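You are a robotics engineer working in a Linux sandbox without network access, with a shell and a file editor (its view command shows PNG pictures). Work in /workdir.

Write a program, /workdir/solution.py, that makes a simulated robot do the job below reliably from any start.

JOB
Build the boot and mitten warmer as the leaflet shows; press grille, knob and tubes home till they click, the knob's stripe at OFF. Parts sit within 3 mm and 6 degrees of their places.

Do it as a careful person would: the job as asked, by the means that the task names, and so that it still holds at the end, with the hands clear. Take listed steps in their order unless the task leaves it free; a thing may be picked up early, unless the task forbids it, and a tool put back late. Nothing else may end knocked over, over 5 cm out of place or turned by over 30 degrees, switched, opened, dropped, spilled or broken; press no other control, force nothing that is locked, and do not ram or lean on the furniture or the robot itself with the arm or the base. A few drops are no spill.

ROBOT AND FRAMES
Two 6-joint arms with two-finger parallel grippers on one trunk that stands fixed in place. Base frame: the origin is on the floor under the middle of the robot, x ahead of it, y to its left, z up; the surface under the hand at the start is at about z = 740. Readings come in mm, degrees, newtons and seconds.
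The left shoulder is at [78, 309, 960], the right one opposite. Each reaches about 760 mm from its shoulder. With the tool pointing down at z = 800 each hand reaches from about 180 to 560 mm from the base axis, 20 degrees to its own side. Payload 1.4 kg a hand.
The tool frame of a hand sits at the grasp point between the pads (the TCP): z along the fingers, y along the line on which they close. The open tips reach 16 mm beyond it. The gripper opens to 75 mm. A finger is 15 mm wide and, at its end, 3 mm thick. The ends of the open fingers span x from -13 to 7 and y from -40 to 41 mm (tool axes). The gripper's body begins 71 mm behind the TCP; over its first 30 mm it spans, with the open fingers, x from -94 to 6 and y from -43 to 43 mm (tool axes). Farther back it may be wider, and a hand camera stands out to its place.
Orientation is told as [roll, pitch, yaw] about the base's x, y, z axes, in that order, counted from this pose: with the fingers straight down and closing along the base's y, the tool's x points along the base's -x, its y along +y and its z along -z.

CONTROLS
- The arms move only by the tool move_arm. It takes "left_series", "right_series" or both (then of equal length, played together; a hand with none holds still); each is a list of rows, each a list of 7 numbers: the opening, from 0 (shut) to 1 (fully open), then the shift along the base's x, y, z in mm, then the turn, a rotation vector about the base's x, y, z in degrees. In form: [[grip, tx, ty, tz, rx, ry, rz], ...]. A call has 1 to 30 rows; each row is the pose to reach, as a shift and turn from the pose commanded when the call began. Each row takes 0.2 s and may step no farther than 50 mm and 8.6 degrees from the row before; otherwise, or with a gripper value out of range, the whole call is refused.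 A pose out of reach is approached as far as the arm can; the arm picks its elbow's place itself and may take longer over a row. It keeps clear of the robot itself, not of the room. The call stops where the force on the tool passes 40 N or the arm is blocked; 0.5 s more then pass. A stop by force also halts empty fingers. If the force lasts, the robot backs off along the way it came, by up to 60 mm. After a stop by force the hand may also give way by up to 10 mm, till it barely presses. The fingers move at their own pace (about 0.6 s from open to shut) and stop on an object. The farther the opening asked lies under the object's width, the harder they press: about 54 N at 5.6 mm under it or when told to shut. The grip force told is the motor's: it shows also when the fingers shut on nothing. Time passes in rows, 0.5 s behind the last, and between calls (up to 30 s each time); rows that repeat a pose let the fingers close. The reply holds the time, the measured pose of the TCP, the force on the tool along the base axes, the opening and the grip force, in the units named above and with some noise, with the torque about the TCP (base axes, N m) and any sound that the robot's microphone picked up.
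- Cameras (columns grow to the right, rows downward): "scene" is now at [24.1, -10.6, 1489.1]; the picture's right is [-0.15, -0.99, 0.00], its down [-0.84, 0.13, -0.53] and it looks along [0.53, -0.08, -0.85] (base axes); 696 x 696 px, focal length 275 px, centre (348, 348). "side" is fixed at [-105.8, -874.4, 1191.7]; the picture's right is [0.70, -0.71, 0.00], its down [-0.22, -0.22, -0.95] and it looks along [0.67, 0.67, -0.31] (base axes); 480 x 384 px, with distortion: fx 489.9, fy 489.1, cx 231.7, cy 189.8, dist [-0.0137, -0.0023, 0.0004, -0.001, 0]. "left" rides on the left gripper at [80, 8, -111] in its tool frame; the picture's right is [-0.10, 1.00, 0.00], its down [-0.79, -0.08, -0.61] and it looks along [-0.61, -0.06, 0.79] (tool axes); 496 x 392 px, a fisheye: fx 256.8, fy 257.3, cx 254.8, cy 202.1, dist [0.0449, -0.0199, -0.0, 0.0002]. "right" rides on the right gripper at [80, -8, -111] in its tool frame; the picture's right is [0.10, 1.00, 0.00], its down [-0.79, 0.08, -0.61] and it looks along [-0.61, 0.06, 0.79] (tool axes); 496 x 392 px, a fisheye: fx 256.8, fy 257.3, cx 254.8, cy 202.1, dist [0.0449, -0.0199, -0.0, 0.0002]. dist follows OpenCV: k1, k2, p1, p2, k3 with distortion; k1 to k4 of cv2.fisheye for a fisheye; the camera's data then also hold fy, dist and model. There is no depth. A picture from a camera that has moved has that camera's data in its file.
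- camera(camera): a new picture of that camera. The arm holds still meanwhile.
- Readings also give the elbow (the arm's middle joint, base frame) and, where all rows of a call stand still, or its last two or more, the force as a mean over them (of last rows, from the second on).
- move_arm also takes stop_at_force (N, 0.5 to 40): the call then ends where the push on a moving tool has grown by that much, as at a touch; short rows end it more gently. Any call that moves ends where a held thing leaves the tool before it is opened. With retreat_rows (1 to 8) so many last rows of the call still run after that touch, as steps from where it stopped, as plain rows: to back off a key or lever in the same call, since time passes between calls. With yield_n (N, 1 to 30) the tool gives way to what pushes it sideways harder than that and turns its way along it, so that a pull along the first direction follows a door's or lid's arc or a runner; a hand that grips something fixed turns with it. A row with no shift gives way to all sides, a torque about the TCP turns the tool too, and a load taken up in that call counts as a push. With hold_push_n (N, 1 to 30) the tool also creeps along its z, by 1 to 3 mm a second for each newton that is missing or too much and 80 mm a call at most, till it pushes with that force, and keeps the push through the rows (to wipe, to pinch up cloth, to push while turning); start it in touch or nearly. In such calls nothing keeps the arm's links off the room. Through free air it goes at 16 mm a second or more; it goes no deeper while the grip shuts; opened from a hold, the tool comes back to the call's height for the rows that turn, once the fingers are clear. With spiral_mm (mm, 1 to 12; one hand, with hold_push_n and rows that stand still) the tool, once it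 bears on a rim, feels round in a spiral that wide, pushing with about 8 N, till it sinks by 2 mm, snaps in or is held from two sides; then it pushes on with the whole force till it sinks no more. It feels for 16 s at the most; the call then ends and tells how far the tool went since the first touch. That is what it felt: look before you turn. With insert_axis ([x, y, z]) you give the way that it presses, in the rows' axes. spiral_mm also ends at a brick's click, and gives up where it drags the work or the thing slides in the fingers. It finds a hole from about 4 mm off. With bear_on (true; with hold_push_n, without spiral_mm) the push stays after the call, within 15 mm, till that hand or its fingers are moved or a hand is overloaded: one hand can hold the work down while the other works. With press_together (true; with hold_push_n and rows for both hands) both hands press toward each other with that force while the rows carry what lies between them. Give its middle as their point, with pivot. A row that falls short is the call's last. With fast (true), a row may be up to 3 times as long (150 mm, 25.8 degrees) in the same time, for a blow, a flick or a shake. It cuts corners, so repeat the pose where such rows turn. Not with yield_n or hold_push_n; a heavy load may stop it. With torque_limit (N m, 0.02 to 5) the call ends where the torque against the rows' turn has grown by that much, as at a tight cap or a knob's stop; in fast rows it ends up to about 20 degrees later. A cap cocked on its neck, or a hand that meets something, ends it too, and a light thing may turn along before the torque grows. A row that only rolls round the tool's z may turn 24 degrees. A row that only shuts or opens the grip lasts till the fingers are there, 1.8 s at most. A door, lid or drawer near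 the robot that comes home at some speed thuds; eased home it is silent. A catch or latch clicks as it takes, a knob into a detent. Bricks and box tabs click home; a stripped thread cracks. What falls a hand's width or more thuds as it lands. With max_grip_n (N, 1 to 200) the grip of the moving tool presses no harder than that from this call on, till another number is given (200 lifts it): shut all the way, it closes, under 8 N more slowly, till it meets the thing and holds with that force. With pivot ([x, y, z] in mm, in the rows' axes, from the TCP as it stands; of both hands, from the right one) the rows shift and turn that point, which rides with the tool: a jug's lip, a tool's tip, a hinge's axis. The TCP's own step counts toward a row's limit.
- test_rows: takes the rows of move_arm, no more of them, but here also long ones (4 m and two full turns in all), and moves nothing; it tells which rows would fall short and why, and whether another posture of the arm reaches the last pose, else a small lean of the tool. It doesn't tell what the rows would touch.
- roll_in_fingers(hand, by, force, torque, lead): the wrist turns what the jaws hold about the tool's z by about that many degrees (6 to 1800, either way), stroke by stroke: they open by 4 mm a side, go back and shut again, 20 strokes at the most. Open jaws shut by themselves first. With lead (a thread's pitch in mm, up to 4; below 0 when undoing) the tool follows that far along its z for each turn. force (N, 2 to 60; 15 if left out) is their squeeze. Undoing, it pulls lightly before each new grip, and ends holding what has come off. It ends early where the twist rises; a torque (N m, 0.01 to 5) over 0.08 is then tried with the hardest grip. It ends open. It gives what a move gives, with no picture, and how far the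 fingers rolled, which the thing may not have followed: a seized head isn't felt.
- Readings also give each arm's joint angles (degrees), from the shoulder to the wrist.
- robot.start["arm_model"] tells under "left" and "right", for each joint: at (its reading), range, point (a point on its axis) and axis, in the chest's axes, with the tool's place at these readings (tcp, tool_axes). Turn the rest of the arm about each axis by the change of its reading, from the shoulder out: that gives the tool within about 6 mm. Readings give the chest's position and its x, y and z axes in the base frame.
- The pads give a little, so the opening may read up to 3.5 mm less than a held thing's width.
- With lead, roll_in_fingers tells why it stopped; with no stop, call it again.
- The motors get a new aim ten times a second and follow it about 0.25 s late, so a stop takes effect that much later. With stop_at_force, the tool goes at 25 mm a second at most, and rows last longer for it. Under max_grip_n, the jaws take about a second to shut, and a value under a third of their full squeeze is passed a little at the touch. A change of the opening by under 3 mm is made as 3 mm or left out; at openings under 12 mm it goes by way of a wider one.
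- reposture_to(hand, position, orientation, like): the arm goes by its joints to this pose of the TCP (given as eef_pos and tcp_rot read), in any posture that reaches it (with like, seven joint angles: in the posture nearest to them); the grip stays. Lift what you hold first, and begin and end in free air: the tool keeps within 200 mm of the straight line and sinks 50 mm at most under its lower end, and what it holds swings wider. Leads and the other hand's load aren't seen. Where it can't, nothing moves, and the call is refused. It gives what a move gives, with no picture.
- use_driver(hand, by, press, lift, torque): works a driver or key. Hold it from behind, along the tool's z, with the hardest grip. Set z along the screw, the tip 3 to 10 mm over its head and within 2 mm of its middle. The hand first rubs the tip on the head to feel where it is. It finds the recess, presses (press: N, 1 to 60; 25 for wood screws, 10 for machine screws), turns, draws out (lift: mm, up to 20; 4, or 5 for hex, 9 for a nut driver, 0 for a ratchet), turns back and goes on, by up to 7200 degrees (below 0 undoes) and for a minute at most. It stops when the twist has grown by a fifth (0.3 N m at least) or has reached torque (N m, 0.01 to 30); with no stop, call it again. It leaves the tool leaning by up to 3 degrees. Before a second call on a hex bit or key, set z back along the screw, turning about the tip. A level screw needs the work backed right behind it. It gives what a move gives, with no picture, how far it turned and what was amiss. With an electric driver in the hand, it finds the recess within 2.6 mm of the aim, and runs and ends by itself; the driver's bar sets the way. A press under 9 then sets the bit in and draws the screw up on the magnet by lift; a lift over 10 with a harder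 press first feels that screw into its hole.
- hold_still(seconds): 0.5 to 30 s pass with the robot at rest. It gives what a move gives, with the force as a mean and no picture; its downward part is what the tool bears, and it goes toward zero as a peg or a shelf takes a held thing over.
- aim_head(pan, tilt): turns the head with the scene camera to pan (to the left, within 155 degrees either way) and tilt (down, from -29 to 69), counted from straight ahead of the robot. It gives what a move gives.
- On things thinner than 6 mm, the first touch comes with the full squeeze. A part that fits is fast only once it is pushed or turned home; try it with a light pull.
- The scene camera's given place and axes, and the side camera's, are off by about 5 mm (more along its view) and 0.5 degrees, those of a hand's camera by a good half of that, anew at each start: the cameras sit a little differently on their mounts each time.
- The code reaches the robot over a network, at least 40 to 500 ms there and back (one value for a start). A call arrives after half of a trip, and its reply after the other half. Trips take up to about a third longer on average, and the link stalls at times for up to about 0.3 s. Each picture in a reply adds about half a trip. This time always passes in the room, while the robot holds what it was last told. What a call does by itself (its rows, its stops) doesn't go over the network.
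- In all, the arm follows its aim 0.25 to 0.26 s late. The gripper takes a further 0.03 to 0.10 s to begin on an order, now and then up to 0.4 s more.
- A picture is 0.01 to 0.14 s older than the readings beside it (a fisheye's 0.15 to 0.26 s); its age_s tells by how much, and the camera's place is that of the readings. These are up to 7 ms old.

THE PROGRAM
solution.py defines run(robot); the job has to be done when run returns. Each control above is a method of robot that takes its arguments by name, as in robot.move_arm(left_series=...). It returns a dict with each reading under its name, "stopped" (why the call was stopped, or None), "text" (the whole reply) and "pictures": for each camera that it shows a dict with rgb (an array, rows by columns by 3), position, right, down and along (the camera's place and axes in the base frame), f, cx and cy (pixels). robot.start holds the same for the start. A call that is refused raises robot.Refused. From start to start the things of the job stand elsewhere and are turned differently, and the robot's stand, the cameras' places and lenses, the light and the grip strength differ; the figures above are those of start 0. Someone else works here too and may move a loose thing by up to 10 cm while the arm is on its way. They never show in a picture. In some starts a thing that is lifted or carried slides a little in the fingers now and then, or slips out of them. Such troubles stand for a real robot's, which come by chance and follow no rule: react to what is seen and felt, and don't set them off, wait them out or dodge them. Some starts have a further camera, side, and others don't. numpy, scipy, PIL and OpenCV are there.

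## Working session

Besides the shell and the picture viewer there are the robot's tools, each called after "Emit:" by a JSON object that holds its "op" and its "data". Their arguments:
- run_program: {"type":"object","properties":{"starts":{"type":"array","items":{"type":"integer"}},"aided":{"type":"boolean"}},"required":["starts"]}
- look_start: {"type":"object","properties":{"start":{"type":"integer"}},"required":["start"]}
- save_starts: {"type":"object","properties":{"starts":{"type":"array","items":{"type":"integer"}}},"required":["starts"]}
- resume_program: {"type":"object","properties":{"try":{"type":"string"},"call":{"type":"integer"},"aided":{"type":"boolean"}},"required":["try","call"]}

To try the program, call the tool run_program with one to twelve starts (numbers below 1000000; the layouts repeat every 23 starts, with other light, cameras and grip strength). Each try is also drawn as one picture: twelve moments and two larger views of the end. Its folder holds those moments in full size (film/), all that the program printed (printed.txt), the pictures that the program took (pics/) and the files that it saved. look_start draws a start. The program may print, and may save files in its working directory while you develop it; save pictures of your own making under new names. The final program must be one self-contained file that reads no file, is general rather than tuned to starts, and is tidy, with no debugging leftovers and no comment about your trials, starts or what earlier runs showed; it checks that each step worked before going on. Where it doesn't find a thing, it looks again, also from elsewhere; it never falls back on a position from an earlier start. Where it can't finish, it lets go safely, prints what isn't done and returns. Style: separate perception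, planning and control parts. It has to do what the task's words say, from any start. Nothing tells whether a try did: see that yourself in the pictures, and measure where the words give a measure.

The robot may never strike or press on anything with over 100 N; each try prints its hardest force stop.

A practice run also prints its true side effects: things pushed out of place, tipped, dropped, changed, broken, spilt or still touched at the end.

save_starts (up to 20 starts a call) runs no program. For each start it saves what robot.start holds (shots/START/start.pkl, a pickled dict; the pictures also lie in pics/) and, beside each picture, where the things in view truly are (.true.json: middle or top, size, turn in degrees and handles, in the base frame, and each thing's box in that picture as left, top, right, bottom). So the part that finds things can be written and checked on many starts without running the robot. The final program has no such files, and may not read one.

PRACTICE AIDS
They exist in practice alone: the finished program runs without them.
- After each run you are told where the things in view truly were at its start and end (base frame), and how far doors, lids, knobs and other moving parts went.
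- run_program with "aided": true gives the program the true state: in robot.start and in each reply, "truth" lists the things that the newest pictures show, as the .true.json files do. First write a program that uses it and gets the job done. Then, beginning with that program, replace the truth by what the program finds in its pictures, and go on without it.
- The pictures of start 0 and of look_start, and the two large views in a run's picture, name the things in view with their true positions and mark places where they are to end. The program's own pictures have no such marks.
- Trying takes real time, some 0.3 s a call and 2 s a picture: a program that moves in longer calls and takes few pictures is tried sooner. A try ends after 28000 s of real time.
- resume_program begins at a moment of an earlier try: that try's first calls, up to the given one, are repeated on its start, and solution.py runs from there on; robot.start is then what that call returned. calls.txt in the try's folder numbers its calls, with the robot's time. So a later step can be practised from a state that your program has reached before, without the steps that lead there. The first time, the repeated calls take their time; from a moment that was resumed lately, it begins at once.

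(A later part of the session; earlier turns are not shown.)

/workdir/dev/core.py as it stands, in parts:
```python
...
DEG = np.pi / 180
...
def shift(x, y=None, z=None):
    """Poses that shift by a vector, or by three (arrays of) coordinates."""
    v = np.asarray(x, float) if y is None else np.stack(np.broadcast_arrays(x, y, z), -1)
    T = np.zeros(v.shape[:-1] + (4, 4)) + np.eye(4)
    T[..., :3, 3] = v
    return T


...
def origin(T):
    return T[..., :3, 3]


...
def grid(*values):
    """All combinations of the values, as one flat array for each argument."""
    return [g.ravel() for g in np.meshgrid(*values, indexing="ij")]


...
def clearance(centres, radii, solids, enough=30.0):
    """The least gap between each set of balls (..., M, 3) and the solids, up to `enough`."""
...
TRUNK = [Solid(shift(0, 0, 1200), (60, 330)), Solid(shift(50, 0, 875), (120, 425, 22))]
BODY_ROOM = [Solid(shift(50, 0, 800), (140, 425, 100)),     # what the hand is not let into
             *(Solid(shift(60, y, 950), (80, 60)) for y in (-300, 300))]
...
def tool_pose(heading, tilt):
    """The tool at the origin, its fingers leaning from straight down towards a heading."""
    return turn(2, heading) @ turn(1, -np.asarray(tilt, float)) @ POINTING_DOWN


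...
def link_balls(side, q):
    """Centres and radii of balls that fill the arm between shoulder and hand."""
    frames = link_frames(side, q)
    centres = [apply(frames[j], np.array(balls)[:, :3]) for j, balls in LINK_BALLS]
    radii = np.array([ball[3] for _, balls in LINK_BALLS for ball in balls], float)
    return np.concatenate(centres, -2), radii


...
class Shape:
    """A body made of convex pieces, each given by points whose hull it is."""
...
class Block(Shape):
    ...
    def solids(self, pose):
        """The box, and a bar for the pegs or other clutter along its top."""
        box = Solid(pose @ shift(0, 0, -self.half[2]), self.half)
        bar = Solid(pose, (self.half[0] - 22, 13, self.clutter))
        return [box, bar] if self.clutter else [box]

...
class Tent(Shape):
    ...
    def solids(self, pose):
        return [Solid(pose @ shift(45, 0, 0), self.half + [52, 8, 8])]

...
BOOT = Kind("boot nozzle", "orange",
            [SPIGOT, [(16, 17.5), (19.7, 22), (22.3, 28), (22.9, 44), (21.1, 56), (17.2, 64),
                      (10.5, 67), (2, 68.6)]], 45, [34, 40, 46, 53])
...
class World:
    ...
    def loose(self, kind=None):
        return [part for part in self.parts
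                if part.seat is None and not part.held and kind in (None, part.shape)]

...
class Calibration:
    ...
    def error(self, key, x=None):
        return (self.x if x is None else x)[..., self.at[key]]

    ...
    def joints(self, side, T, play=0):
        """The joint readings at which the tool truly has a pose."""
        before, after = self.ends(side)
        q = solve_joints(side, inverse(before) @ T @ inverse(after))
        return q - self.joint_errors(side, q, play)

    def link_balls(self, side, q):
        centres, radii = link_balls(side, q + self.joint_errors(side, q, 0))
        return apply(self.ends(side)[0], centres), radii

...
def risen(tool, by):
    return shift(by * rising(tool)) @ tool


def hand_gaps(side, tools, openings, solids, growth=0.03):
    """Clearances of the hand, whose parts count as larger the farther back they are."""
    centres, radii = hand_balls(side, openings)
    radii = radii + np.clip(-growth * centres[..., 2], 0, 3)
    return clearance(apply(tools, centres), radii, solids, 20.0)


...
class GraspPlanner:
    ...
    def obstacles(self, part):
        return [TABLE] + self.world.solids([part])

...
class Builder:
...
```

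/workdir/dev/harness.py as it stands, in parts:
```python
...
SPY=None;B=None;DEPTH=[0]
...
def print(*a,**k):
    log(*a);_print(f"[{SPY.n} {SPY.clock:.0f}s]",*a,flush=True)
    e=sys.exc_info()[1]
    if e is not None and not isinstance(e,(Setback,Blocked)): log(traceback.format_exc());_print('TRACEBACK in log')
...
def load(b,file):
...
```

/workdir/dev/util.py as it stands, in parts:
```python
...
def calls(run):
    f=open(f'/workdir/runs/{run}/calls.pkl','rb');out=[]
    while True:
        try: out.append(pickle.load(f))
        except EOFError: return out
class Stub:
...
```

```bash
cd /workdir && cat src/b_robot.py src/d_calibration.py; sed -n 205,245p src/c_kit.py; cat dev/dry.py; ls runs/043_start400/state*
```

```text
# ======================================================================================
# Model of the robot
# ======================================================================================

MIRROR = {"left": -1.0, "right": 1.0}
OTHER = {"left": "right", "right": "left"}
JOINT_LOW = np.array([-100, -60, 26, -88, 2, -118]) * DEG
JOINT_HIGH = np.array([110, 118, 175, 88, 178, 118]) * DEG
STIFFNESS = np.array([80, 80, 80, 10, 10, 10]) * 1000.0      # N mm per radian
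FLEX = np.array([6, 7, 6, 5, 4, 4]) / 100       # of the links, as a share of the motors' give
SHOULDER_OFFSET, UPPER_ARM, WRIST_LINK = 20.0, 264.0, 74.0
FOREARM = np.array([-60.0, 0.0, 245.0])
WRIST_TO_TOOL = np.array([44.0, 0.0, 166.3])
LINK_MASSES = ((1.3, (0, 0, 132)), (1.0, (-30, 0, 122)), (0.45, (0, 0, 37)), (0.37, (0, 0, 0)),
               (0.73, (15, 0, 82)))                          # kg, and where it is centred
FULL_OPENING = 75.0
POINTING_DOWN = turn(1, np.pi)
PINCH = np.array([0.0, 0.0, 8.0])           # the spot of the pads that is set on a part
FINGER_LEVEL = 80 * DEG                     # the lean at which a finger's outer face is level
TRUNK = [Solid(shift(0, 0, 1200), (60, 330)), Solid(shift(50, 0, 875), (120, 425, 22))]
BODY_ROOM = [Solid(shift(50, 0, 800), (140, 425, 100)),     # what the hand is not let into
             *(Solid(shift(60, y, 950), (80, 60)) for y in (-300, 300))]


def shoulder(side):
    return np.array([60.0, -300.0 * MIRROR[side], 960.0])


def within_reach(spots):
    """Which of some spots on the table a hand may possibly get at."""
    return np.any([np.linalg.norm((spots - shoulder(side))[:, :2], axis=1) < 810
                   for side in MIRROR], 0)


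def link_frames(side, q):
    """The frames of the six joints and of the tool, for joint angles (..., 6)."""
    s = MIRROR[side]
    frames = [shift(shoulder(side)) @ turn(2, s * q[..., 0])]
    for j, link in ((1, [SHOULDER_OFFSET, 0, 0]), (2, [0, 0, UPPER_ARM]), (3, FOREARM)):
        frames.append(frames[-1] @ shift(link) @ turn(1, q[..., j]))
    frames.append(frames[-1] @ shift(0, 0, WRIST_LINK) @ turn(0, s * (q[..., 4] - np.pi / 2)))
    frames.append(frames[-1] @ turn(2, s * q[..., 5]))
    frames.append(frames[-1] @ shift(WRIST_TO_TOOL))
    return frames


def forward(side, q):
    return link_frames(side, q)[-1]


def solve_joints(side, T):
    """Joint angles for tool poses; out of reach, the elbow's lies under its limit."""
    s = MIRROR[side]
    wrist = origin(T) - T[..., :3, :3] @ WRIST_TO_TOOL - shoulder(side)
    azimuth = np.arctan2(wrist[..., 1], wrist[..., 0])
    M = turn(2, -azimuth) @ T
    pitch = np.arctan2(M[..., 0, 2], M[..., 2, 2]) % (2 * np.pi)
    u = np.hypot(wrist[..., 0], wrist[..., 1]) - SHOULDER_OFFSET - WRIST_LINK * np.sin(pitch)
    v = wrist[..., 2] - WRIST_LINK * np.cos(pitch)
    fore = np.linalg.norm(FOREARM)
    cosine = (u * u + v * v - UPPER_ARM ** 2 - fore ** 2) / (2 * UPPER_ARM * fore)
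    bend = np.arccos(np.clip(cosine, -1, 1))
    lift = np.arctan2(u, v) - np.arctan2(fore * np.sin(bend), UPPER_ARM + fore * np.cos(bend))
    elbow = bend + np.arctan2(-FOREARM[0], FOREARM[2])
    return np.stack([s * azimuth, lift, elbow, pitch - lift - elbow,
                     np.pi / 2 + s * np.arcsin(np.clip(-M[..., 1, 2], -1, 1)),
                     s * np.arctan2(M[..., 1, 0], M[..., 1, 1])], -1)


def joint_margin(q):
    """How many degrees the joints are from their limits; a nearly straight elbow counts less."""
    room = np.minimum(q - JOINT_LOW, JOINT_HIGH - q) / DEG
    room[..., 2] = np.minimum(room[..., 2], ((q[..., 2] - JOINT_LOW[2]) / DEG - 2) / 3)
    return room.min(-1)


def drawn_in(q, elbow):
    """Postures with the wrist drawn towards the shoulder until the elbow is bent to an angle."""
    return q + np.multiply.outer(np.maximum(elbow - q[..., 2], 0), [0, -0.49, 1, -0.51, 0, 0])


def joint_axes(side, frames):
    s = MIRROR[side]
    return [sign * frames[j][..., :3, axis]
            for j, (axis, sign) in enumerate(((2, s), (1, 1), (1, 1), (1, 1), (0, s), (2, s)))]


def joint_torques(side, q, force, point):
    """The joint torques (N mm) with which the hand exerts a force at a point."""
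    frames = link_frames(side, q)
    return np.array([axis @ np.cross(point - origin(frames[j]), force)
                     for j, axis in enumerate(joint_axes(side, frames))])


def gravity_torques(side, q):
    """Roughly the torques (N m) that the arm's own weight puts on its joints."""
    frames = link_frames(side, q)
    axes = joint_axes(side, frames)
    torques, weight, moment = np.zeros(q.shape), 0, 0
    for j, (mass, centre) in reversed(list(enumerate(LINK_MASSES, 1))):
        weight += 9.81 * mass
        moment = moment + 9.81 * mass * apply(frames[j], [centre])[..., 0, :]
        lever = (moment - weight * origin(frames[j])) / 1000
        torques[..., j] = axes[j][..., 1] * lever[..., 0] - axes[j][..., 0] * lever[..., 1]
    return torques


def tool_pose(heading, tilt):
    """The tool at the origin, its fingers leaning from straight down towards a heading."""
    return turn(2, heading) @ turn(1, -np.asarray(tilt, float)) @ POINTING_DOWN


def finger_thickness(z):
    return np.interp(z, [-50, 16], [25, 3])


def finger_balls():
    """Balls (x, y, z, radius) that fill a finger, y counted outwards from its pad."""
    balls = []
    for z in (14.5, 11, 6, 0, -7, -15, -24, -35, -48, -61):
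        r = min(finger_thickness(z) / 2, 12)
        back = np.interp(z, [-58, -36, 8, 16], [-94, -50, -14, -7])
        count = int(np.ceil((7 - back - 2 * r) / max(1.6 * r, 5))) + 1
        balls += [(x, r, z, r) for x in np.linspace(back + r, 7 - r, count)]
    return np.array(balls)


FINGER_BALLS = finger_balls()


def nominal_camera(side):
    """The hand camera's pose in the tool frame as designed."""
    s = -MIRROR[side]
    axes = np.array([[-0.0973 * s, 0.9953, 0], [-0.787, -0.0766 * s, -0.612],
                     [-0.6095, -0.0595 * s, 0.7905]]).T
    T = shift(80, 8 * s, -111.5)
    T[:3, :3] = Rotation.from_matrix(axes).as_matrix()
    return T


def hand_balls(side, opening):
    """Centres, in the tool frame, and radii of balls that fill the hand and its camera.

    With several openings, there is a set of centres for each.
    """
    fingers = np.r_[FINGER_BALLS, FINGER_BALLS * [1, -1, 1, 1]]
    body = [(x, y, -80, 13) for x in (-83, -57, -31, -5) for y in (-32, -11, 11, 32)]
    body += [(-44, 0, z, 32) for z in (-105, -130, -155)] + [(-84, 0, -100, 20)]
    body += [(x, -8 * MIRROR[side], -119, 9) for x in (-4, 12, 28, 44, 60)]
    camera = apply(nominal_camera(side), np.stack(grid([-6, 6], [-6, 6], [-14, -2]), -1))
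    balls = np.r_[fingers, body, np.c_[camera, np.full(8, 7.5)]]
    apart = np.zeros((len(balls), 3))
    apart[:len(fingers), 1] = np.sign(fingers[:, 1]) / 2
    return balls[:, :3] + np.multiply.outer(opening, apart), balls[:, 3]


LINK_BALLS = (
    (1, [(0, 0, z, 42) for z in (90, 150, 210)] + [(0, 0, 264, 58)]),
    (2, [(-55, 0, z, 40) for z in (10, 60, 110, 160, 205)] + [(-60, 0, 245, 45)]),
    (3, [(-62, 0, 74, 40), (-35, 0, 55, 38), (0, 0, 35, 38), (0, 0, 74, 42)]),
)


def link_balls(side, q):
    """Centres and radii of balls that fill the arm between shoulder and hand."""
    frames = link_frames(side, q)
    centres = [apply(frames[j], np.array(balls)[:, :3]) for j, balls in LINK_BALLS]
    radii = np.array([ball[3] for _, balls in LINK_BALLS for ball in balls], float)
    return np.concatenate(centres, -2), radii


# ======================================================================================
# Calibration: where arms, cameras and base truly are
# ======================================================================================

def spread(mm, degrees):
    return np.sqrt(np.diag(variances(mm, degrees)))


class Calibration:
    """A Kalman filter for the errors of both arms and of the cameras, and for the base's pose.

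    The world is the frame in which the table is level and the base stood where the head
    camera first saw it.  Methods that take a state `x` also take a stack of states.
    """

    ARM_ERRORS = {
        "mount": spread(9, 1.3),
        "offset": np.full(6, 2.0) * DEG,
        "sag": np.array([0, 0.05, 0.08, 0.15, 0.15, 0.15]) * DEG,         # per N m
        "play": np.array([0.1, 0.02, 0.02, 0.05, 0.05, 0.05]) * DEG,
        "tool": spread(1.5, 0.3),
        "camera": spread(2.5, 0.35),
        "wander": spread(0.5, 0.12),               # what is left over, and changes with posture
    }
    USUAL_SAG = np.array([0, 0.04, 0.1, 0.2, 0.2, 0]) * DEG
    USUAL_PLAY = np.array([-0.13, 0, 0, 0, 0, 0]) * DEG

    def __init__(self):
        blocks = {(side, name): size for side in MIRROR for name, size in self.ARM_ERRORS.items()}
        blocks.update(scene=spread(6, 0.6), base=spread(0, 0))
        self.at = {key: slice(6 * k, 6 * k + 6) for k, key in enumerate(blocks)}
        self.x = np.zeros(6 * len(blocks))
        self.P = np.diag(np.concatenate(list(blocks.values())) ** 2)
        self.first_base = np.eye(4)
        self.last_posture = {side: np.zeros(6) for side in MIRROR}

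    def error(self, key, x=None):
        return (self.x if x is None else x)[..., self.at[key]]

    def base(self, x=None):
        return displaced(self.first_base, self.error("base", x))

    def joint_errors(self, side, q, play, x=None):
        return (self.error((side, "offset"), x)
                + (self.error((side, "sag"), x) + self.USUAL_SAG) * gravity_torques(side, q)
                + (self.error((side, "play"), x) + self.USUAL_PLAY) * play)

    def ends(self, side, x=None):
        """The corrections that come before and after the arm's nominal chain."""
        centre = shift(shoulder(side))
        return (centre @ twist(self.error((side, "mount"), x)) @ inverse(centre),
                twist(self.error((side, "tool"), x) + self.error((side, "wander"), x)))

    def tool(self, side, q, play=0, x=None):
        """The true pose of the tool for joint readings."""
        before, after = self.ends(side, x)
        return before @ forward(side, q + self.joint_errors(side, q, play, x)) @ after

    def joints(self, side, T, play=0):
        """The joint readings at which the tool truly has a pose."""
        before, after = self.ends(side)
        q = solve_joints(side, inverse(before) @ T @ inverse(after))
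        return q - self.joint_errors(side, q, play)

    def link_balls(self, side, q):
        centres, radii = link_balls(side, q + self.joint_errors(side, q, 0))
        return apply(self.ends(side)[0], centres), radii

    def hand_camera(self, side, q, play, x=None):
        mount = nominal_camera(side) @ twist(self.error((side, "camera"), x))
        return self.tool(side, q, play, x) @ mount

    def scene_camera(self, told, x=None):
        return told @ twist(self.error("scene", x))

    def doubt_base(self, mm, degrees):
        """Allows for the base having slid on the table."""
        self.P[self.at["base"], self.at["base"]] += variances((mm, mm, 0), (0, 0, degrees))

    def move_base(self, pose):
        """Takes the base to have been put down near a new pose."""
        self.first_base = pose
        self.x[self.at["base"]] = 0
        self.P[self.at["base"], :] = self.P[:, self.at["base"]] = 0

    def note_posture(self, side, q):
        """Forgets as much of the arm's wandering error as it has moved since the last picture."""
        kept = np.exp(-np.abs(q - self.last_posture[side]).max() / (20 * DEG))
        self.last_posture[side] = q
        at = self.at[side, "wander"]
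        self.x[at] *= kept
        self.P[at, :] *= kept
        self.P[:, at] *= kept
        self.P[at, at] += (1 - kept ** 2) * np.diag(self.ARM_ERRORS["wander"] ** 2)

    def linearise(self, appears, x):
        """A predicted pose at state x, and how it changes with the state."""
        poses = appears(np.vstack([x, x + 1e-4 * np.eye(len(x))]))
        return poses[0], difference(poses[0], poses[1:]).T / 1e-4

    def uncertainty(self, appears):
        H = self.linearise(appears, self.x)[1]
        return H @ self.P @ H.T

    def surprise(self, appears, seen, covariance):
        """By how many standard deviations a seen pose differs from what was expected."""
        expected, H = self.linearise(appears, self.x)
        miss = difference(expected, seen)
        return np.sqrt(miss @ np.linalg.solve(H @ self.P @ H.T + covariance, miss))

    def observe(self, appears, seen, covariance):
        """Takes in a seen pose, which the function `appears` predicts from the state."""
        x = self.x
        for _ in range(3):
            expected, H = self.linearise(appears, x)
            gain = self.P @ H.T @ np.linalg.inv(H @ self.P @ H.T + covariance)
            x = self.x + gain @ (difference(expected, seen) + H @ (x - self.x))
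        kept = np.eye(len(x)) - gain @ H
        self.x, self.P = x, kept @ self.P @ kept.T + gain @ covariance @ gain.T
        return self.standing()[None]

    def contours(self, pose, eye):
        """The outline, the near mouth, and what shows of the far mouth through it."""
        points, directions = self.outline(pose, eye)
        eye = apply(inverse(pose), [eye])[0]
        if abs(eye[2]) < self.length / 2 + 0.25 * np.hypot(eye[0], eye[1]):
            return points, directions
        sense = np.sign(eye[2])
        near, far = (self.BORE * spokes(60) + end * self.length / 2 * UP for end in (sense, -sense))
        through = far + (eye - far) * self.length / (abs(eye[2]) + self.length / 2)
        shown = np.hypot(through[:, 0], through[:, 1]) < self.BORE - 1.5
        round_it = sense * np.cross(spokes(60), UP) @ pose[:3, :3].T
        return (np.concatenate([points, apply(pose, near), apply(pose, far[shown])]),
                np.concatenate([directions, round_it, round_it[shown]]))


SPIGOT = [(11, 0), (12, 2), (12, 18)]
IMPELLER = Kind("impeller", "yellow", [[(21.8, 0), (21.8, 3), (18, 8)], [(6.8, 6), (6.8, 26)]],
                13, [20, 23])
GRILLE = Kind("grille", "teal", [[(22.5, 0), (24, 2), (24, 7)], [(27.7, 6.5), (27.7, 21)]],
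              55, [13, 16, 18.5])
KNOB = Kind("knob", "red", [[(15.6, 0), (15.6, 17), (13.6, 19)]], 31, [11, 14, 16.5])
CARTRIDGE = Kind("cartridge", "dark", [[(11.6, 0), (12.85, 2), (12.85, 40)]], 25, [31, 34, 37])
SHORT_TUBE = Tube("short tube", "grey", 90, [45, 57, 69, 80])
LONG_TUBE = Tube("long tube", "dark", 135, [68, 84, 99, 113, 125])
MITTEN = Kind("mitten nozzle", "blue",
              [SPIGOT, [(17.2, 17.5), (17.4, 34), (14.2, 62), (12.5, 70), (9.4, 75), (4.5, 78)]],
              34, [28, 36, 44, 53])
BOOT = Kind("boot nozzle", "orange",
            [SPIGOT, [(16, 17.5), (19.7, 22), (22.3, 28), (22.9, 44), (21.1, 56), (17.2, 64),
                      (10.5, 67), (2, 68.6)]], 45, [34, 40, 46, 53])
TUBES, NOZZLES = (SHORT_TUBE, LONG_TUBE), (MITTEN, BOOT)

WELL, SHAFT = (-95.0, -34.0), (105.0, -34.0)
CARTRIDGE_HOLES = [(-20.0, -34.0), (36.0, -34.0)]
MIDDLE_SOCKETS = [(-37.0, 38.0), (37.0, 38.0)]
OUTER_SOCKETS = [(-111.0, 38.0), (111.0, 38.0)]
BASE = Plate("white", (298, 147.8, 55), 20,
             [(*WELL, 24.4)] + [(*hole, 13.05) for hole in CARTRIDGE_HOLES]
             + [(*hole, 15.9) for hole in MIDDLE_SOCKETS + OUTER_SOCKETS])
"""planning-only dry run on recombined layouts: python dry.py first last"""
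from util import *
import core,traceback
LAY=[truth(i) for i in range(23)]
def stand(L):
    r=[t for t in L if t['name']=='nozzle rack'][0]['centre']
    return np.array([round(r[0]/50)*50,round((r[1]+20)/50)*50+300,0.])
GOOD=[L for L in LAY if any(t['name']=='tube board' for t in L) and sum('air tube' in t['name'] for t in L)==4]
def gap(s,T,placed):
    if isinstance(s,Kind): c,r=s.balls()
    else: c,r=np.stack(grid(np.linspace(-1,1,21)*s.half[0],np.linspace(-1,1,11)*s.half[1],-5),-1),0
    return clearance(apply(T,c),r,[x for s2,T2 in placed for x in s2.solids(T2)],99.) if placed else 99
def layout(seed):
    R=np.random.default_rng(seed)
    st=np.array([R.choice([450,500,550,600],p=[.15,.3,.4,.15]),R.choice([-100,-50,0,50,100]),0.])
    leaf=shift(st+[R.uniform(230,310),R.uniform(-130,130),0])@LEAFLET.stances()[R.integers(10,21)]
    for _ in range(200):
        B=GOOD[R.integers(len(GOOD))];D=shift(st-stand(B)+np.r_[R.uniform(-20,20,2),0])
        placed=[(LEAFLET,leaf)]+[(s,D@T) for s,T in (tshape(t) for t in B if t['name'] in SH) if s in TUBES or s is TUBE_BOARD]
        placed.append((NOZZLE_RACK,shift(st+[0,-320,NOZZLE_RACK.top])@turn(2,-np.pi/2)))
        T=shift(st+[-30+np.clip(R.normal(0,45),-110,95),R.uniform(-45,45),795])@turn(2,R.uniform(0,2*np.pi) if R.random()<.6 else -np.pi/2)
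        if gap(BASE,T,placed)>6: break
    placed.append((BASE,T))
    for s in (IMPELLER,GRILLE,KNOB,CARTRIDGE,CARTRIDGE,MITTEN,MITTEN,BOOT,BOOT):
        while 1:
            L=LAY[R.integers(23)];c=[t for t in L if SH.get(t['name']) is s]
            if not c: continue
            p=np.array(c[R.integers(len(c))]['centre'])+st-stand(L)+R.normal(0,18,3)
            T=shift(p[0],p[1],0)@s.standing()@turn(2,R.uniform(0,7))
            if gap(s,T,placed)>12 and p[0]>st[0]-215 and abs(p[1]-st[1])<570: break
        placed.append((s,T))
    return st,placed
class Robot:
    class Refused(Exception): pass
    start=None
class V: shows_base=True
class Eyes:
    def __init__(s,b): s.b=b
    def look(s,n): return V
    def study(s,v,p): return True
    def find_table(s,v): pass
    def take_stock(s,v,f=0): pass
    def measure(s,v,p): return True
    def measure_held(s,*a): return None
    def measure_seated(s,v,p):
        if p.shape is KNOB: p.pose=s.b.world.goal(p.seat)
        return True
def read(s,r): s.q=PARKED.copy();s.width=75.
def send(s,postures,opening=None):
    P=np.array(postures);Q=np.clip(drawn_in(P,JOINT_LOW[2]),JOINT_LOW,JOINT_HIGH)
    d=np.abs(difference(forward(s.side,P),forward(s.side,Q))[:,:3]).max()
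    if d>3: NOTE.append(f'clipped {d:.0f}')
    s.q=s.command=Q[-1]
    if opening is not None: s.opening=opening;s.width=opening if opening else TARGET[0].shape.width
Arm.read,Arm.send=read,send;Arm.settle=lambda s:None;Arm.resync=lambda s:None
Arm.pushing=lambda s,f,p:np.zeros(6)
TARGET=[None];NOTE=[];_grip=Builder.grip
def grip(s,arm,part,sure=True): TARGET[0]=part;_grip(s,arm,part,sure)
Builder.grip=grip
def seek(s,aside): s.steer(aside,[(-s.depth,0,2)],dither=0);return True
Insertion.seek=Insertion.mount=seek
Insertion.press=lambda s:s.arm.sounds.append(('snap',s.arm.q))
core.foot_evidence=lambda v,t,p:RND.choice([-1,1])*10 if not any(x.pose is p and x.foot_odds>0 for x in B.world.parts) else 10
_route=PathPlanner.route
def route(s,side,a,b,o,load=None):
    r=_route(s,side,a,b,o,load)
    if r and r[1].min()<-2: NOTE.append(f'gap {r[1].min():.0f}@{r[1].argmin()}/{len(r[1])}{load[0].shape.name[:3] if load else ""}')
    return r
PathPlanner.route=route
_carry=Builder.carry
def carry(s,m): LINE.append(f"{m.part.shape.name[:3]}{m.side[0].upper()}{'' if m.sure else '*'}{m.cost:.0f}{'' if m.seat else ','}");MOVES.append(m);_carry(s,m)
Builder.carry=carry
_sv=PathPlanner.side_view
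def sv(s,*a):
    r=_sv(s,*a)
    if r is None: NOTE.append('no side view')
    return r
PathPlanner.side_view=sv
core.print=lambda t:NOTE.append(t[9:-1])
def dry(seed):
    global B,RND,LINE,MOVES
    RND=np.random.default_rng(seed);NOTE.clear();LINE=[];MOVES=[]
    st,placed=layout(seed);B=b=Builder(Robot());b.eyes=Eyes(b);w=b.world;b.calibrated={'left','right'}
    for s,T in placed: [x for x in [w.base]+w.fixtures+w.parts if x.shape is s and x.pose is None][0].pose=T
    w.table_edge=st[:2]+np.array([[-250,-600],[350,-600],[350,600],[-250,600.]]);b.calibration.move_base(w.base.pose)
    t=time.process_time()
    try: b.build();b.finish()
    except Exception: NOTE.append(traceback.format_exc())
    import collections
    N=[k if n==1 else f'{k} x{n}' for k,n in collections.Counter(NOTE).items()]
    print(seed,'FAIL '+str(b.undone()[0]) if b.undone() else 'ok',f"base {origin(w.base.pose)[:2].round()} {heading_of(w.base.pose)/DEG:.0f} moves {len(LINE)} cpu {time.process_time()-t:.0f}",' '.join(l for l,m in zip(LINE,MOVES) if m.cost>14 or not m.sure),N or '',flush=True)
if __name__=='__main__':
    for seed in (range(int(sys.argv[1]),int(sys.argv[2])) if sys.argv[1]!='-' else map(int,sys.argv[2:])): dry(seed)
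runs/043_start400/state112.pkl
runs/043_start400/state137.pkl
runs/043_start400/state164.pkl
runs/043_start400/state189.pkl
runs/043_start400/state214.pkl
runs/043_start400/state239.pkl
runs/043_start400/state266.pkl
runs/043_start400/state290.pkl
runs/043_start400/state3.pkl
runs/043_start400/state313.pkl
runs/043_start400/state341.pkl
runs/043_start400/state364.pkl
runs/043_start400/state390.pkl
runs/043_start400/state414.pkl
runs/043_start400/state417.pkl
runs/043_start400/state42.pkl
runs/043_start400/state420.pkl
runs/043_start400/state423.pkl
runs/043_start400/state426.pkl
runs/043_start400/state429.pkl
runs/043_start400/state432.pkl
runs/043_start400/state435.pkl
runs/043_start400/state438.pkl
runs/043_start400/state441.pkl
runs/043_start400/state444.pkl
runs/043_start400/state447.pkl
runs/043_start400/state450.pkl
runs/043_start400/state453.pkl
runs/043_start400/state456.pkl
runs/043_start400/state459.pkl
runs/043_start400/state462.pkl
runs/043_start400/state465.pkl
runs/043_start400/state468.pkl
runs/043_start400/state471.pkl
runs/043_start400/state86.pkl
```

```bash
cd /workdir/dev && cat > st.py <<'E'
"""load a saved state offline"""
from util import *
import core
def named(): return {k:v for k,v in vars(core).items() if isinstance(v,Shape) or (isinstance(v,type) and v.__module__==Shape.__module__)}
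def state(run,n):
    r=Stub();r.start=calls0(run);b=Builder(r)
    objs=dict(named(),SPY=r,grasps=b.grasp_planner.grasps)
    class U(pickle.Unpickler):
        def persistent_load(s,k): return objs[k]
    b.__dict__.update(U(open(f'/workdir/runs/{run}/state{n}.pkl','rb')).load())
    return b
def calls0(run): return pickle.load(open(f'/workdir/runs/{run}/calls.pkl','rb'))[2]
E
cat > e51.py <<'E'
from st import *
b=state('043_start400',420);p=b.world.loose(BOOT)[0];gp=b.grasp_planner;cal=b.calibration
print(origin(p.pose));print({k:cal.error(('right',k))*np.array([1,1,1,57,57,57] if k in('mount','tool') else 57) for k in('mount','offset','tool')})
for hold in (40,46,53,58,62):
  for short in (0,5,9):
    tilt,head=grid(np.arange(50,91,2.5),np.arange(-30,31,5))
    T=shift(origin(p.pose))@shift(0,0,hold-BOOT.length/2)@tool_pose(head*DEG,tilt*DEG)@shift(0,0,-8-short)
    q=cal.joints('right',T);qr=cal.joints('right',risen(T,30))
    g=hand_gaps('right',T,54,gp.obstacles(p)+BODY_ROOM);lg=clearance(*cal.link_balls('right',q),gp.obstacles(p)+TRUNK)-10
    own=hand_gaps('right',T,54,p.solids(),0)
    ok=(g>-1.5)&(lg>-1.5)
    k=np.flatnonzero(ok)[q[ok,2].argmax()]
    print(hold,short,'tilt',tilt[k],'head',head[k],'q',q[k]/DEG,'raised',qr[k,2]/DEG,'gaps',g[k].round(1),lg[k].round(1),own[k].round(1))
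print(BOOT.holds,BOOT.length)
E
python e51.py
```

```text
[ 811.76 -377.51  772.6 ]
{'mount': array([19.4 , -1.56, -1.15, -0.09, -0.52, -0.09]), 'offset': array([-0.17,  0.17, -0.18,  0.99,  0.27,  2.15]), 'tool': array([ 0.38, -0.05, -0.52,  0.04,  0.02,  0.05])}
40 0 tilt 50.0 head 30 q [-11.05  87.9   13.66  35.18  59.25 -31.69] raised 13.660392747828867 gaps 20.0 15.4 3.9
40 5 tilt 50.0 head 30 q [-11.27  87.56  13.66  35.61  59.1  -31.89] raised 13.660610270019564 gaps 20.0 15.8 3.8
40 9 tilt 50.0 head 30 q [-11.45  87.29  13.66  35.96  58.98 -32.05] raised 13.660792415308492 gaps 20.0 16.2 3.9
46 0 tilt 50.0 head 30 q [-11.05  87.31  13.66  35.77  59.25 -31.69] raised 13.660589206616223 gaps 20.0 16.2 3.9
46 5 tilt 50.0 head 30 q [-11.27  86.97  13.66  36.2   59.1  -31.89] raised 13.66082202894853 gaps 20.0 16.7 3.8
46 9 tilt 67.5 head -30 q [  0.27  89.51  21.58   2.91 117.21  10.32] raised 24.27200118952573 gaps -0.9 13.5 4.0
53 0 tilt 67.5 head -15 q [ -3.48  83.21  34.52  -6.43 100.07   2.19] raised 35.680114990039925 gaps -0.3 20.0 4.1
53 5 tilt 67.5 head -25 q [ -1.01  85.36  29.21  -1.8  111.51   7.4 ] raised 30.39516254420785 gaps 2.0 19.7 4.0
53 9 tilt 67.5 head -25 q [ -0.87  82.82  34.1   -4.12 111.64   7.46] raised 34.91466850641087 gaps -1.3 20.0 4.0
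58 0 tilt 70.0 head -10 q [ -4.63  80.1   42.13 -13.75  94.47  -0.43] raised 43.24904328450166 gaps -1.4 20.0 4.1
58 5 tilt 70.0 head -20 q [ -2.04  80.13  41.41 -12.21 106.28   4.07] raised 42.41604840352877 gaps -0.4 20.0 4.0
58 9 tilt 65.0 head -5 q [-5.89 78.51 40.16 -5.25 88.62 -2.67] raised 40.09500361617091 gaps 0.2 20.0 4.1
62 0 tilt 70.0 head -5 q [ -5.89  79.34  42.79 -13.72  88.59  -2.58] raised 43.68542977329697 gaps -0.5 20.0 4.1
62 5 tilt 72.5 head -20 q [ -1.91  78.83  45.57 -17.65 106.66   3.37] raised 46.731664155773814 gaps -0.9 20.0 4.0
62 9 tilt 72.5 head -25 q [ -0.51  79.2   44.28 -15.96 112.73   5.57] raised 45.381089386718465 gaps 0.3 20.0 4.0
[-0.3  5.7 11.7 18.7] 68.6
```

```bash
cd /workdir && L(){ awk -v a=$2 -v b=$3 '{n=substr($0,2,4)+0; if(n>=a&&n<=b)print}' runs/$1/log.txt | cut -c1-200; echo; }; L 043_start411 376 394; L 043_start430 214 236; L 043_start402 426 450; grep -c drawing_stroke runs/043*/log.txt
```

```text
[378   769]  look: right base False  
[378   769]  measure_held: sup 0.79 vis 0.74 moved 1.4mm 0.8d at [10.1 -0.  14.1] ax -65.9 -0.2 ERR [-0.1  0.2 -0.6] tilt est 1 true 1 
[378   769]  fit 
[382   777]   look: right base False  
[382   777]   measure_held: sup 0.93 vis 0.74 moved 0.6mm 0.7d at [10.7  0.1 13.6] ax -65.5 -0.5 ERR [0.  1.4 0.3] tilt est 1 true 1 
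[382   777]   measure_seated: long tube True sup 0.94 vis 0.40 moved 0.8mm 0.3d lean 0.3 ERR [ 0.1  0.8 -0.5] tilt est 0 true 0 
[384   783]   TEXT move_arm None pop
[384   783]   steer: aim [0. 0.] F 0.0 h -4.5 circ 0 -> [ 0.6 -0.6 -4.4] w 44.4 
[385   786]   TEXT move_arm None snap
[385   786]   steer: aim [ 0.6 -0.6] F 0.0 h -12.5 circ 0 -> [  0.2  -0.1 -11.7] w 44.4 
[385   786]   mount: seek: True 
[387   788]   let_go:  
[389   789]   look: right base False  
[389   789]   measure_seated: boot nozzle True sup 0.73 vis 0.74 moved 1.0mm 0.1d lean 0.3 ERR [0.2 0.2 0.3] tilt est 0 true 0 
[389   789] inspect 
[389   789]  route: right 124 min gap 18 
[393   800]  look: left base True sup 0.94 vis 0.62 moved 1.7mm 0.2d surprise 1.6 
[393   800]  measure_seated: impeller None sup 0.00 vis 0.00 moved 0.0mm 0.0d lean 0.0 ERR [-0. -0.  0.] tilt est 0 true 0 
[393   800]  measure_seated: grille True sup 1.00 vis 0.57 moved 0.2mm 0.1d lean 0.0 ERR [-0.  -0.   0.5] tilt est 0 true 0 
[393   800]  measure_seated: knob True sup 0.97 vis 1.00 moved 0.4mm 0.1d lean 0.0 ERR [-0.  -0.   0.5] tilt est 0 true 0 yaw err -0.5 
[393   800]  measure_seated: cartridge True sup 1.00 vis 0.39 moved 0.7mm 0.2d lean 0.0 ERR [ 0. -0.  0.] tilt est 0 true 0 
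[393   800]  measure_seated: cartridge True sup 1.00 vis 0.39 moved 0.7mm 0.1d lean 0.0 ERR [ 0. -0.  0.] tilt est 0 true 0 
[393   800]  measure_seated: short tube None sup 0.97 vis 0.19 moved 0.2mm 0.1d lean 0.3 ERR [-0.   0.4  0.1] tilt est 0 true 0 
[393   800]  measure_seated: short tube None sup 0.89 vis 0.19 moved 0.3mm 0.1d lean 0.2 ERR [-0.4 -0.1  0.2] tilt est 0 true 0 
[393   800]  measure_seated: mitten nozzle True sup 0.94 vis 0.79 moved 0.9mm 0.2d lean 0.2 ERR [-0.5  0.1  1.2] tilt est 0 true 0 
[393   800]  measure_seated: mitten nozzle True sup 0.92 vis 0.45 moved 0.5mm 0.1d lean 0.3 ERR [-0.3  0.6  1.1] tilt est 0 true 0 
[393   800]  measure_seated: long tube True sup 1.00 vis 0.31 moved 0.1mm 0.1d lean 0.1 ERR [ 0.1 -0.1 -0.5] tilt est 0 true 0 
[393   800]  measure_seated: long tube True sup 1.00 vis 0.32 moved 0.1mm 0.3d lean 0.3 ERR [ 0.1  0.1 -0.5] tilt est 0 true 0 
[393   800]  measure_seated: boot nozzle None sup 0.94 vis 0.13 moved 0.3mm 0.1d lean 0.3 ERR [0.2 0.2 0.3] tilt est 0 true 0 
[393   800]  measure_seated: boot nozzle True sup 0.90 vis 0.76 moved 0.5mm 0.2d lean 0.1 ERR [-0.  -0.1  0.2] tilt est 0 true 0 
[393   800] clear_hands 
[394   804] UNDONE [] real 1142s cpu 65s pics 85

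[214   441]   look: left base True sup 0.94 vis 0.66 moved 0.4mm 0.1d surprise 0.5 
[214   441]   measure_seated: short tube True sup 0.93 vis 0.68 moved 0.7mm 0.1d lean 0.1 ERR [ 0.3 -0.9  0.6] tilt est 0 true 0 
[214   441] supply ======== short tube (real 688s, 48 pics)
[214   441]  next_move: short tube left cost 25.5 sure False from [701.  53. 758.] lean 38 roll 38 to [420. 400. 756.] lean 0 hold 0 open 40 cpu 6s
[218   457]  look: left base False  
[218   457]  measure: short tube True sup 0.84 vis 1.00 moved 8.2mm 1.0d [703.4  49.8 748. ] lean 89 ERR [ 0.7 -4.4 -8. ] tilt est 89 true 90 
[218   457]  measure: board True sup 1.00 vis 0.56 moved 1.5mm 0.0d [635.1 251.2 752. ] lean 0  
[218   457]  find_foot 
[218   457]   weigh_ends: 2.0 
[221   465]   look: left base False  
[221   465]   measure: short tube True sup 0.64 vis 1.00 moved 1.9mm 5.1d [701.7  53.2 755.5] lean 90 ERR [-1.  -1.1 -0.5] tilt est 90 true 90 
[221   465]   measure: board None  [635.1 251.2 752. ] lean 0  
[221   465]   weigh_ends: 7.4 
[221   465]  find_foot: odds 9.4 axis [ 0.6  0.8 -0. ] 
[221   465]  next_move: short tube left cost 31.6 sure False from [702.  53. 755.] lean 37 roll 37 to [420. 400. 756.] lean 0 hold 0 open 40 cpu 6s
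[221   465]  drawing_stroke: from [717.9  29.4 768.8] by [-50.3  36.2   0. ] lean 62 
[221   465]  route: left 64 min gap -13 
[225   480]  look: left base False  
[225   480]  measure: short tube True sup 0.79 vis 0.91 moved 0.2mm 0.3d [702.5  55.8 757.7] lean 89 ERR [-0.2  1.5  1.7] tilt est 89 true 90 
[227   490] supply ======== short tube (real 736s, 51 pics)
[227   490]  next_move: short tube left cost 22.0 sure False from [677.  74. 758.] lean 30 roll 30 to [420. 400. 756.] lean 0 hold -24 open 40 cpu 7s
[231   503]  look: left base False  
[231   503]  measure: short tube True sup 0.99 vis 1.00 moved 2.3mm 0.4d [671.8  73.1 755.3] lean 90 ERR [-0.1 -0.6 -0.7] tilt est 90 true 90 
[231   503]  measure: board True sup 1.00 vis 0.50 moved 1.2mm 0.0d [636.  251.8 752. ] lean 0  
[231   503]  next_move: short tube left cost 24.2 sure False from [672.  73. 755.] lean 30 roll 30 to [420. 400. 756.] lean 0 hold 0 open 40 cpu 5s
[235   514]  look: left base False  
[235   514]  measure: short tube True sup 0.82 vis 1.00 moved 0.2mm 0.7d [671.4  72.4 755.8] lean 88 ERR [-0.6 -1.3 -0.2] tilt est 88 true 90 

[426   805]  look: right base True sup 0.97 vis 0.37 moved 1.0mm 0.2d surprise 1.7 
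[426   805]  measure: long tube True sup 0.93 vis 0.89 moved 0.7mm 0.6d [465.5 -91.8 755.7] lean 90 ERR [ 0.3  0.3 -0.3] tilt est 90 true 90 
[429   812]  grip: width 31.0 at [ 0. -0.  9.] ax -54.0 -0.0 
[432   815]  look: right base True sup 0.92 vis 0.46 moved 1.2mm 0.3d surprise 3.0 
[432   815]  measure_held: sup 0.96 vis 0.43 moved 0.4mm 0.7d at [ 0.4 -0.   9.2] ax -53.3 -0.1 ERR [ 1.1 -0.4  1.3] tilt est 89 true 90 
[432   815]  fit 
[433   817]   TEXT move_arm stopped in row 7 (right hand): the held thing left the tool; the commanded pose is now the measured one None
[434   818] Setback: stopped in row 7 (right hand): the held thing left the tool; the commanded pose is now the measured one.
[434   818] clear_hands 
[435   819] supply ======== long tube (real 1218s, 93 pics)
[435   819]  survey 
[437   823]   look: scene base True sup 1.00 vis 0.65 moved 1.4mm 0.2d surprise 1.4 
[437   823]   find: long tube [558.  -67.  757.9] lean 90 ERR [-0.9 -0.5  1.9] tilt est 90 true 90 
[437   823]  survey: lost: [] 
[437   823]  next_move: long tube right cost 6.2 sure True from [558. -67. 758.] lean 36 roll -0 to (-111.0, 38.0) lean 54 hold 0 open 44 
[437   823]  route: right 114 min gap 53 
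[440   830]  look: right base True sup 0.91 vis 0.49 moved 1.1mm 0.1d surprise 1.4 
[440   830]  measure: long tube True sup 0.93 vis 1.00 moved 0.1mm 0.3d [560.  -67.1 755.9] lean 90 ERR [ 1.  -0.5 -0.1] tilt est 90 true 90 
[440   830]  find_foot 
[440   830]   weigh_ends: -1.6 
[443   836]   look: right base False  
[443   836]   measure: long tube True sup 0.88 vis 1.00 moved 0.2mm 0.6d [560.3 -67.2 756.2] lean 90 ERR [ 1.4 -0.6  0.2] tilt est 90 true 90 
[443   836]   weigh_ends: 5.1 
[446   840]   look: right base True sup 0.91 vis 0.34 moved 3.5mm 0.6d surprise 4.5 
[446   840]   measure: long tube True sup 0.91 vis 1.00 moved 0.3mm 0.5d [559.6 -66.6 756.6] lean 89 ERR [ 0.6 -0.1  0.6] tilt est 89 true 90 
[446   840]   weigh_ends: 4.4 
[446   840]  find_foot: odds 11.1 axis [ 0.7 -0.8  0. ] 
[446   840]  next_move: long tube left cost 13.1 sure True from [560. -67. 757.] lean 49 roll 0 to [ 460. -100.  756.] lean 48 hold -0 open 44 
[447   846]  route: left 118 min gap 41 
[450   854]  look: left base True sup 0.89 vis 0.42 moved 0.9mm 0.3d surprise 1.9 
[450   854]  measure: long tube True sup 0.92 vis 1.00 moved 0.4mm 0.1d [559.8 -67.2 755.8] lean 90 ERR [ 0.8 -0.6 -0.2] tilt est 90 true 90 
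[450   854]  next_move: long tube left cost 13.4 sure True from [560. -67. 756.] lean 48 roll 0 to [ 460. -100.  756.] lean 48 hold -0 open 44 
[450   854]  route: left 86 min gap 2 

runs/043_start400/log.txt:20
runs/043_start401/log.txt:0
runs/043_start402/log.txt:0
runs/043_start403/log.txt:0
runs/043_start404/log.txt:0
runs/043_start405/log.txt:0
runs/043_start406/log.txt:0
runs/043_start407/log.txt:1
runs/043_start408/log.txt:0
runs/043_start411/log.txt:0
runs/043_start412/log.txt:0
runs/043_start430/log.txt:1
```

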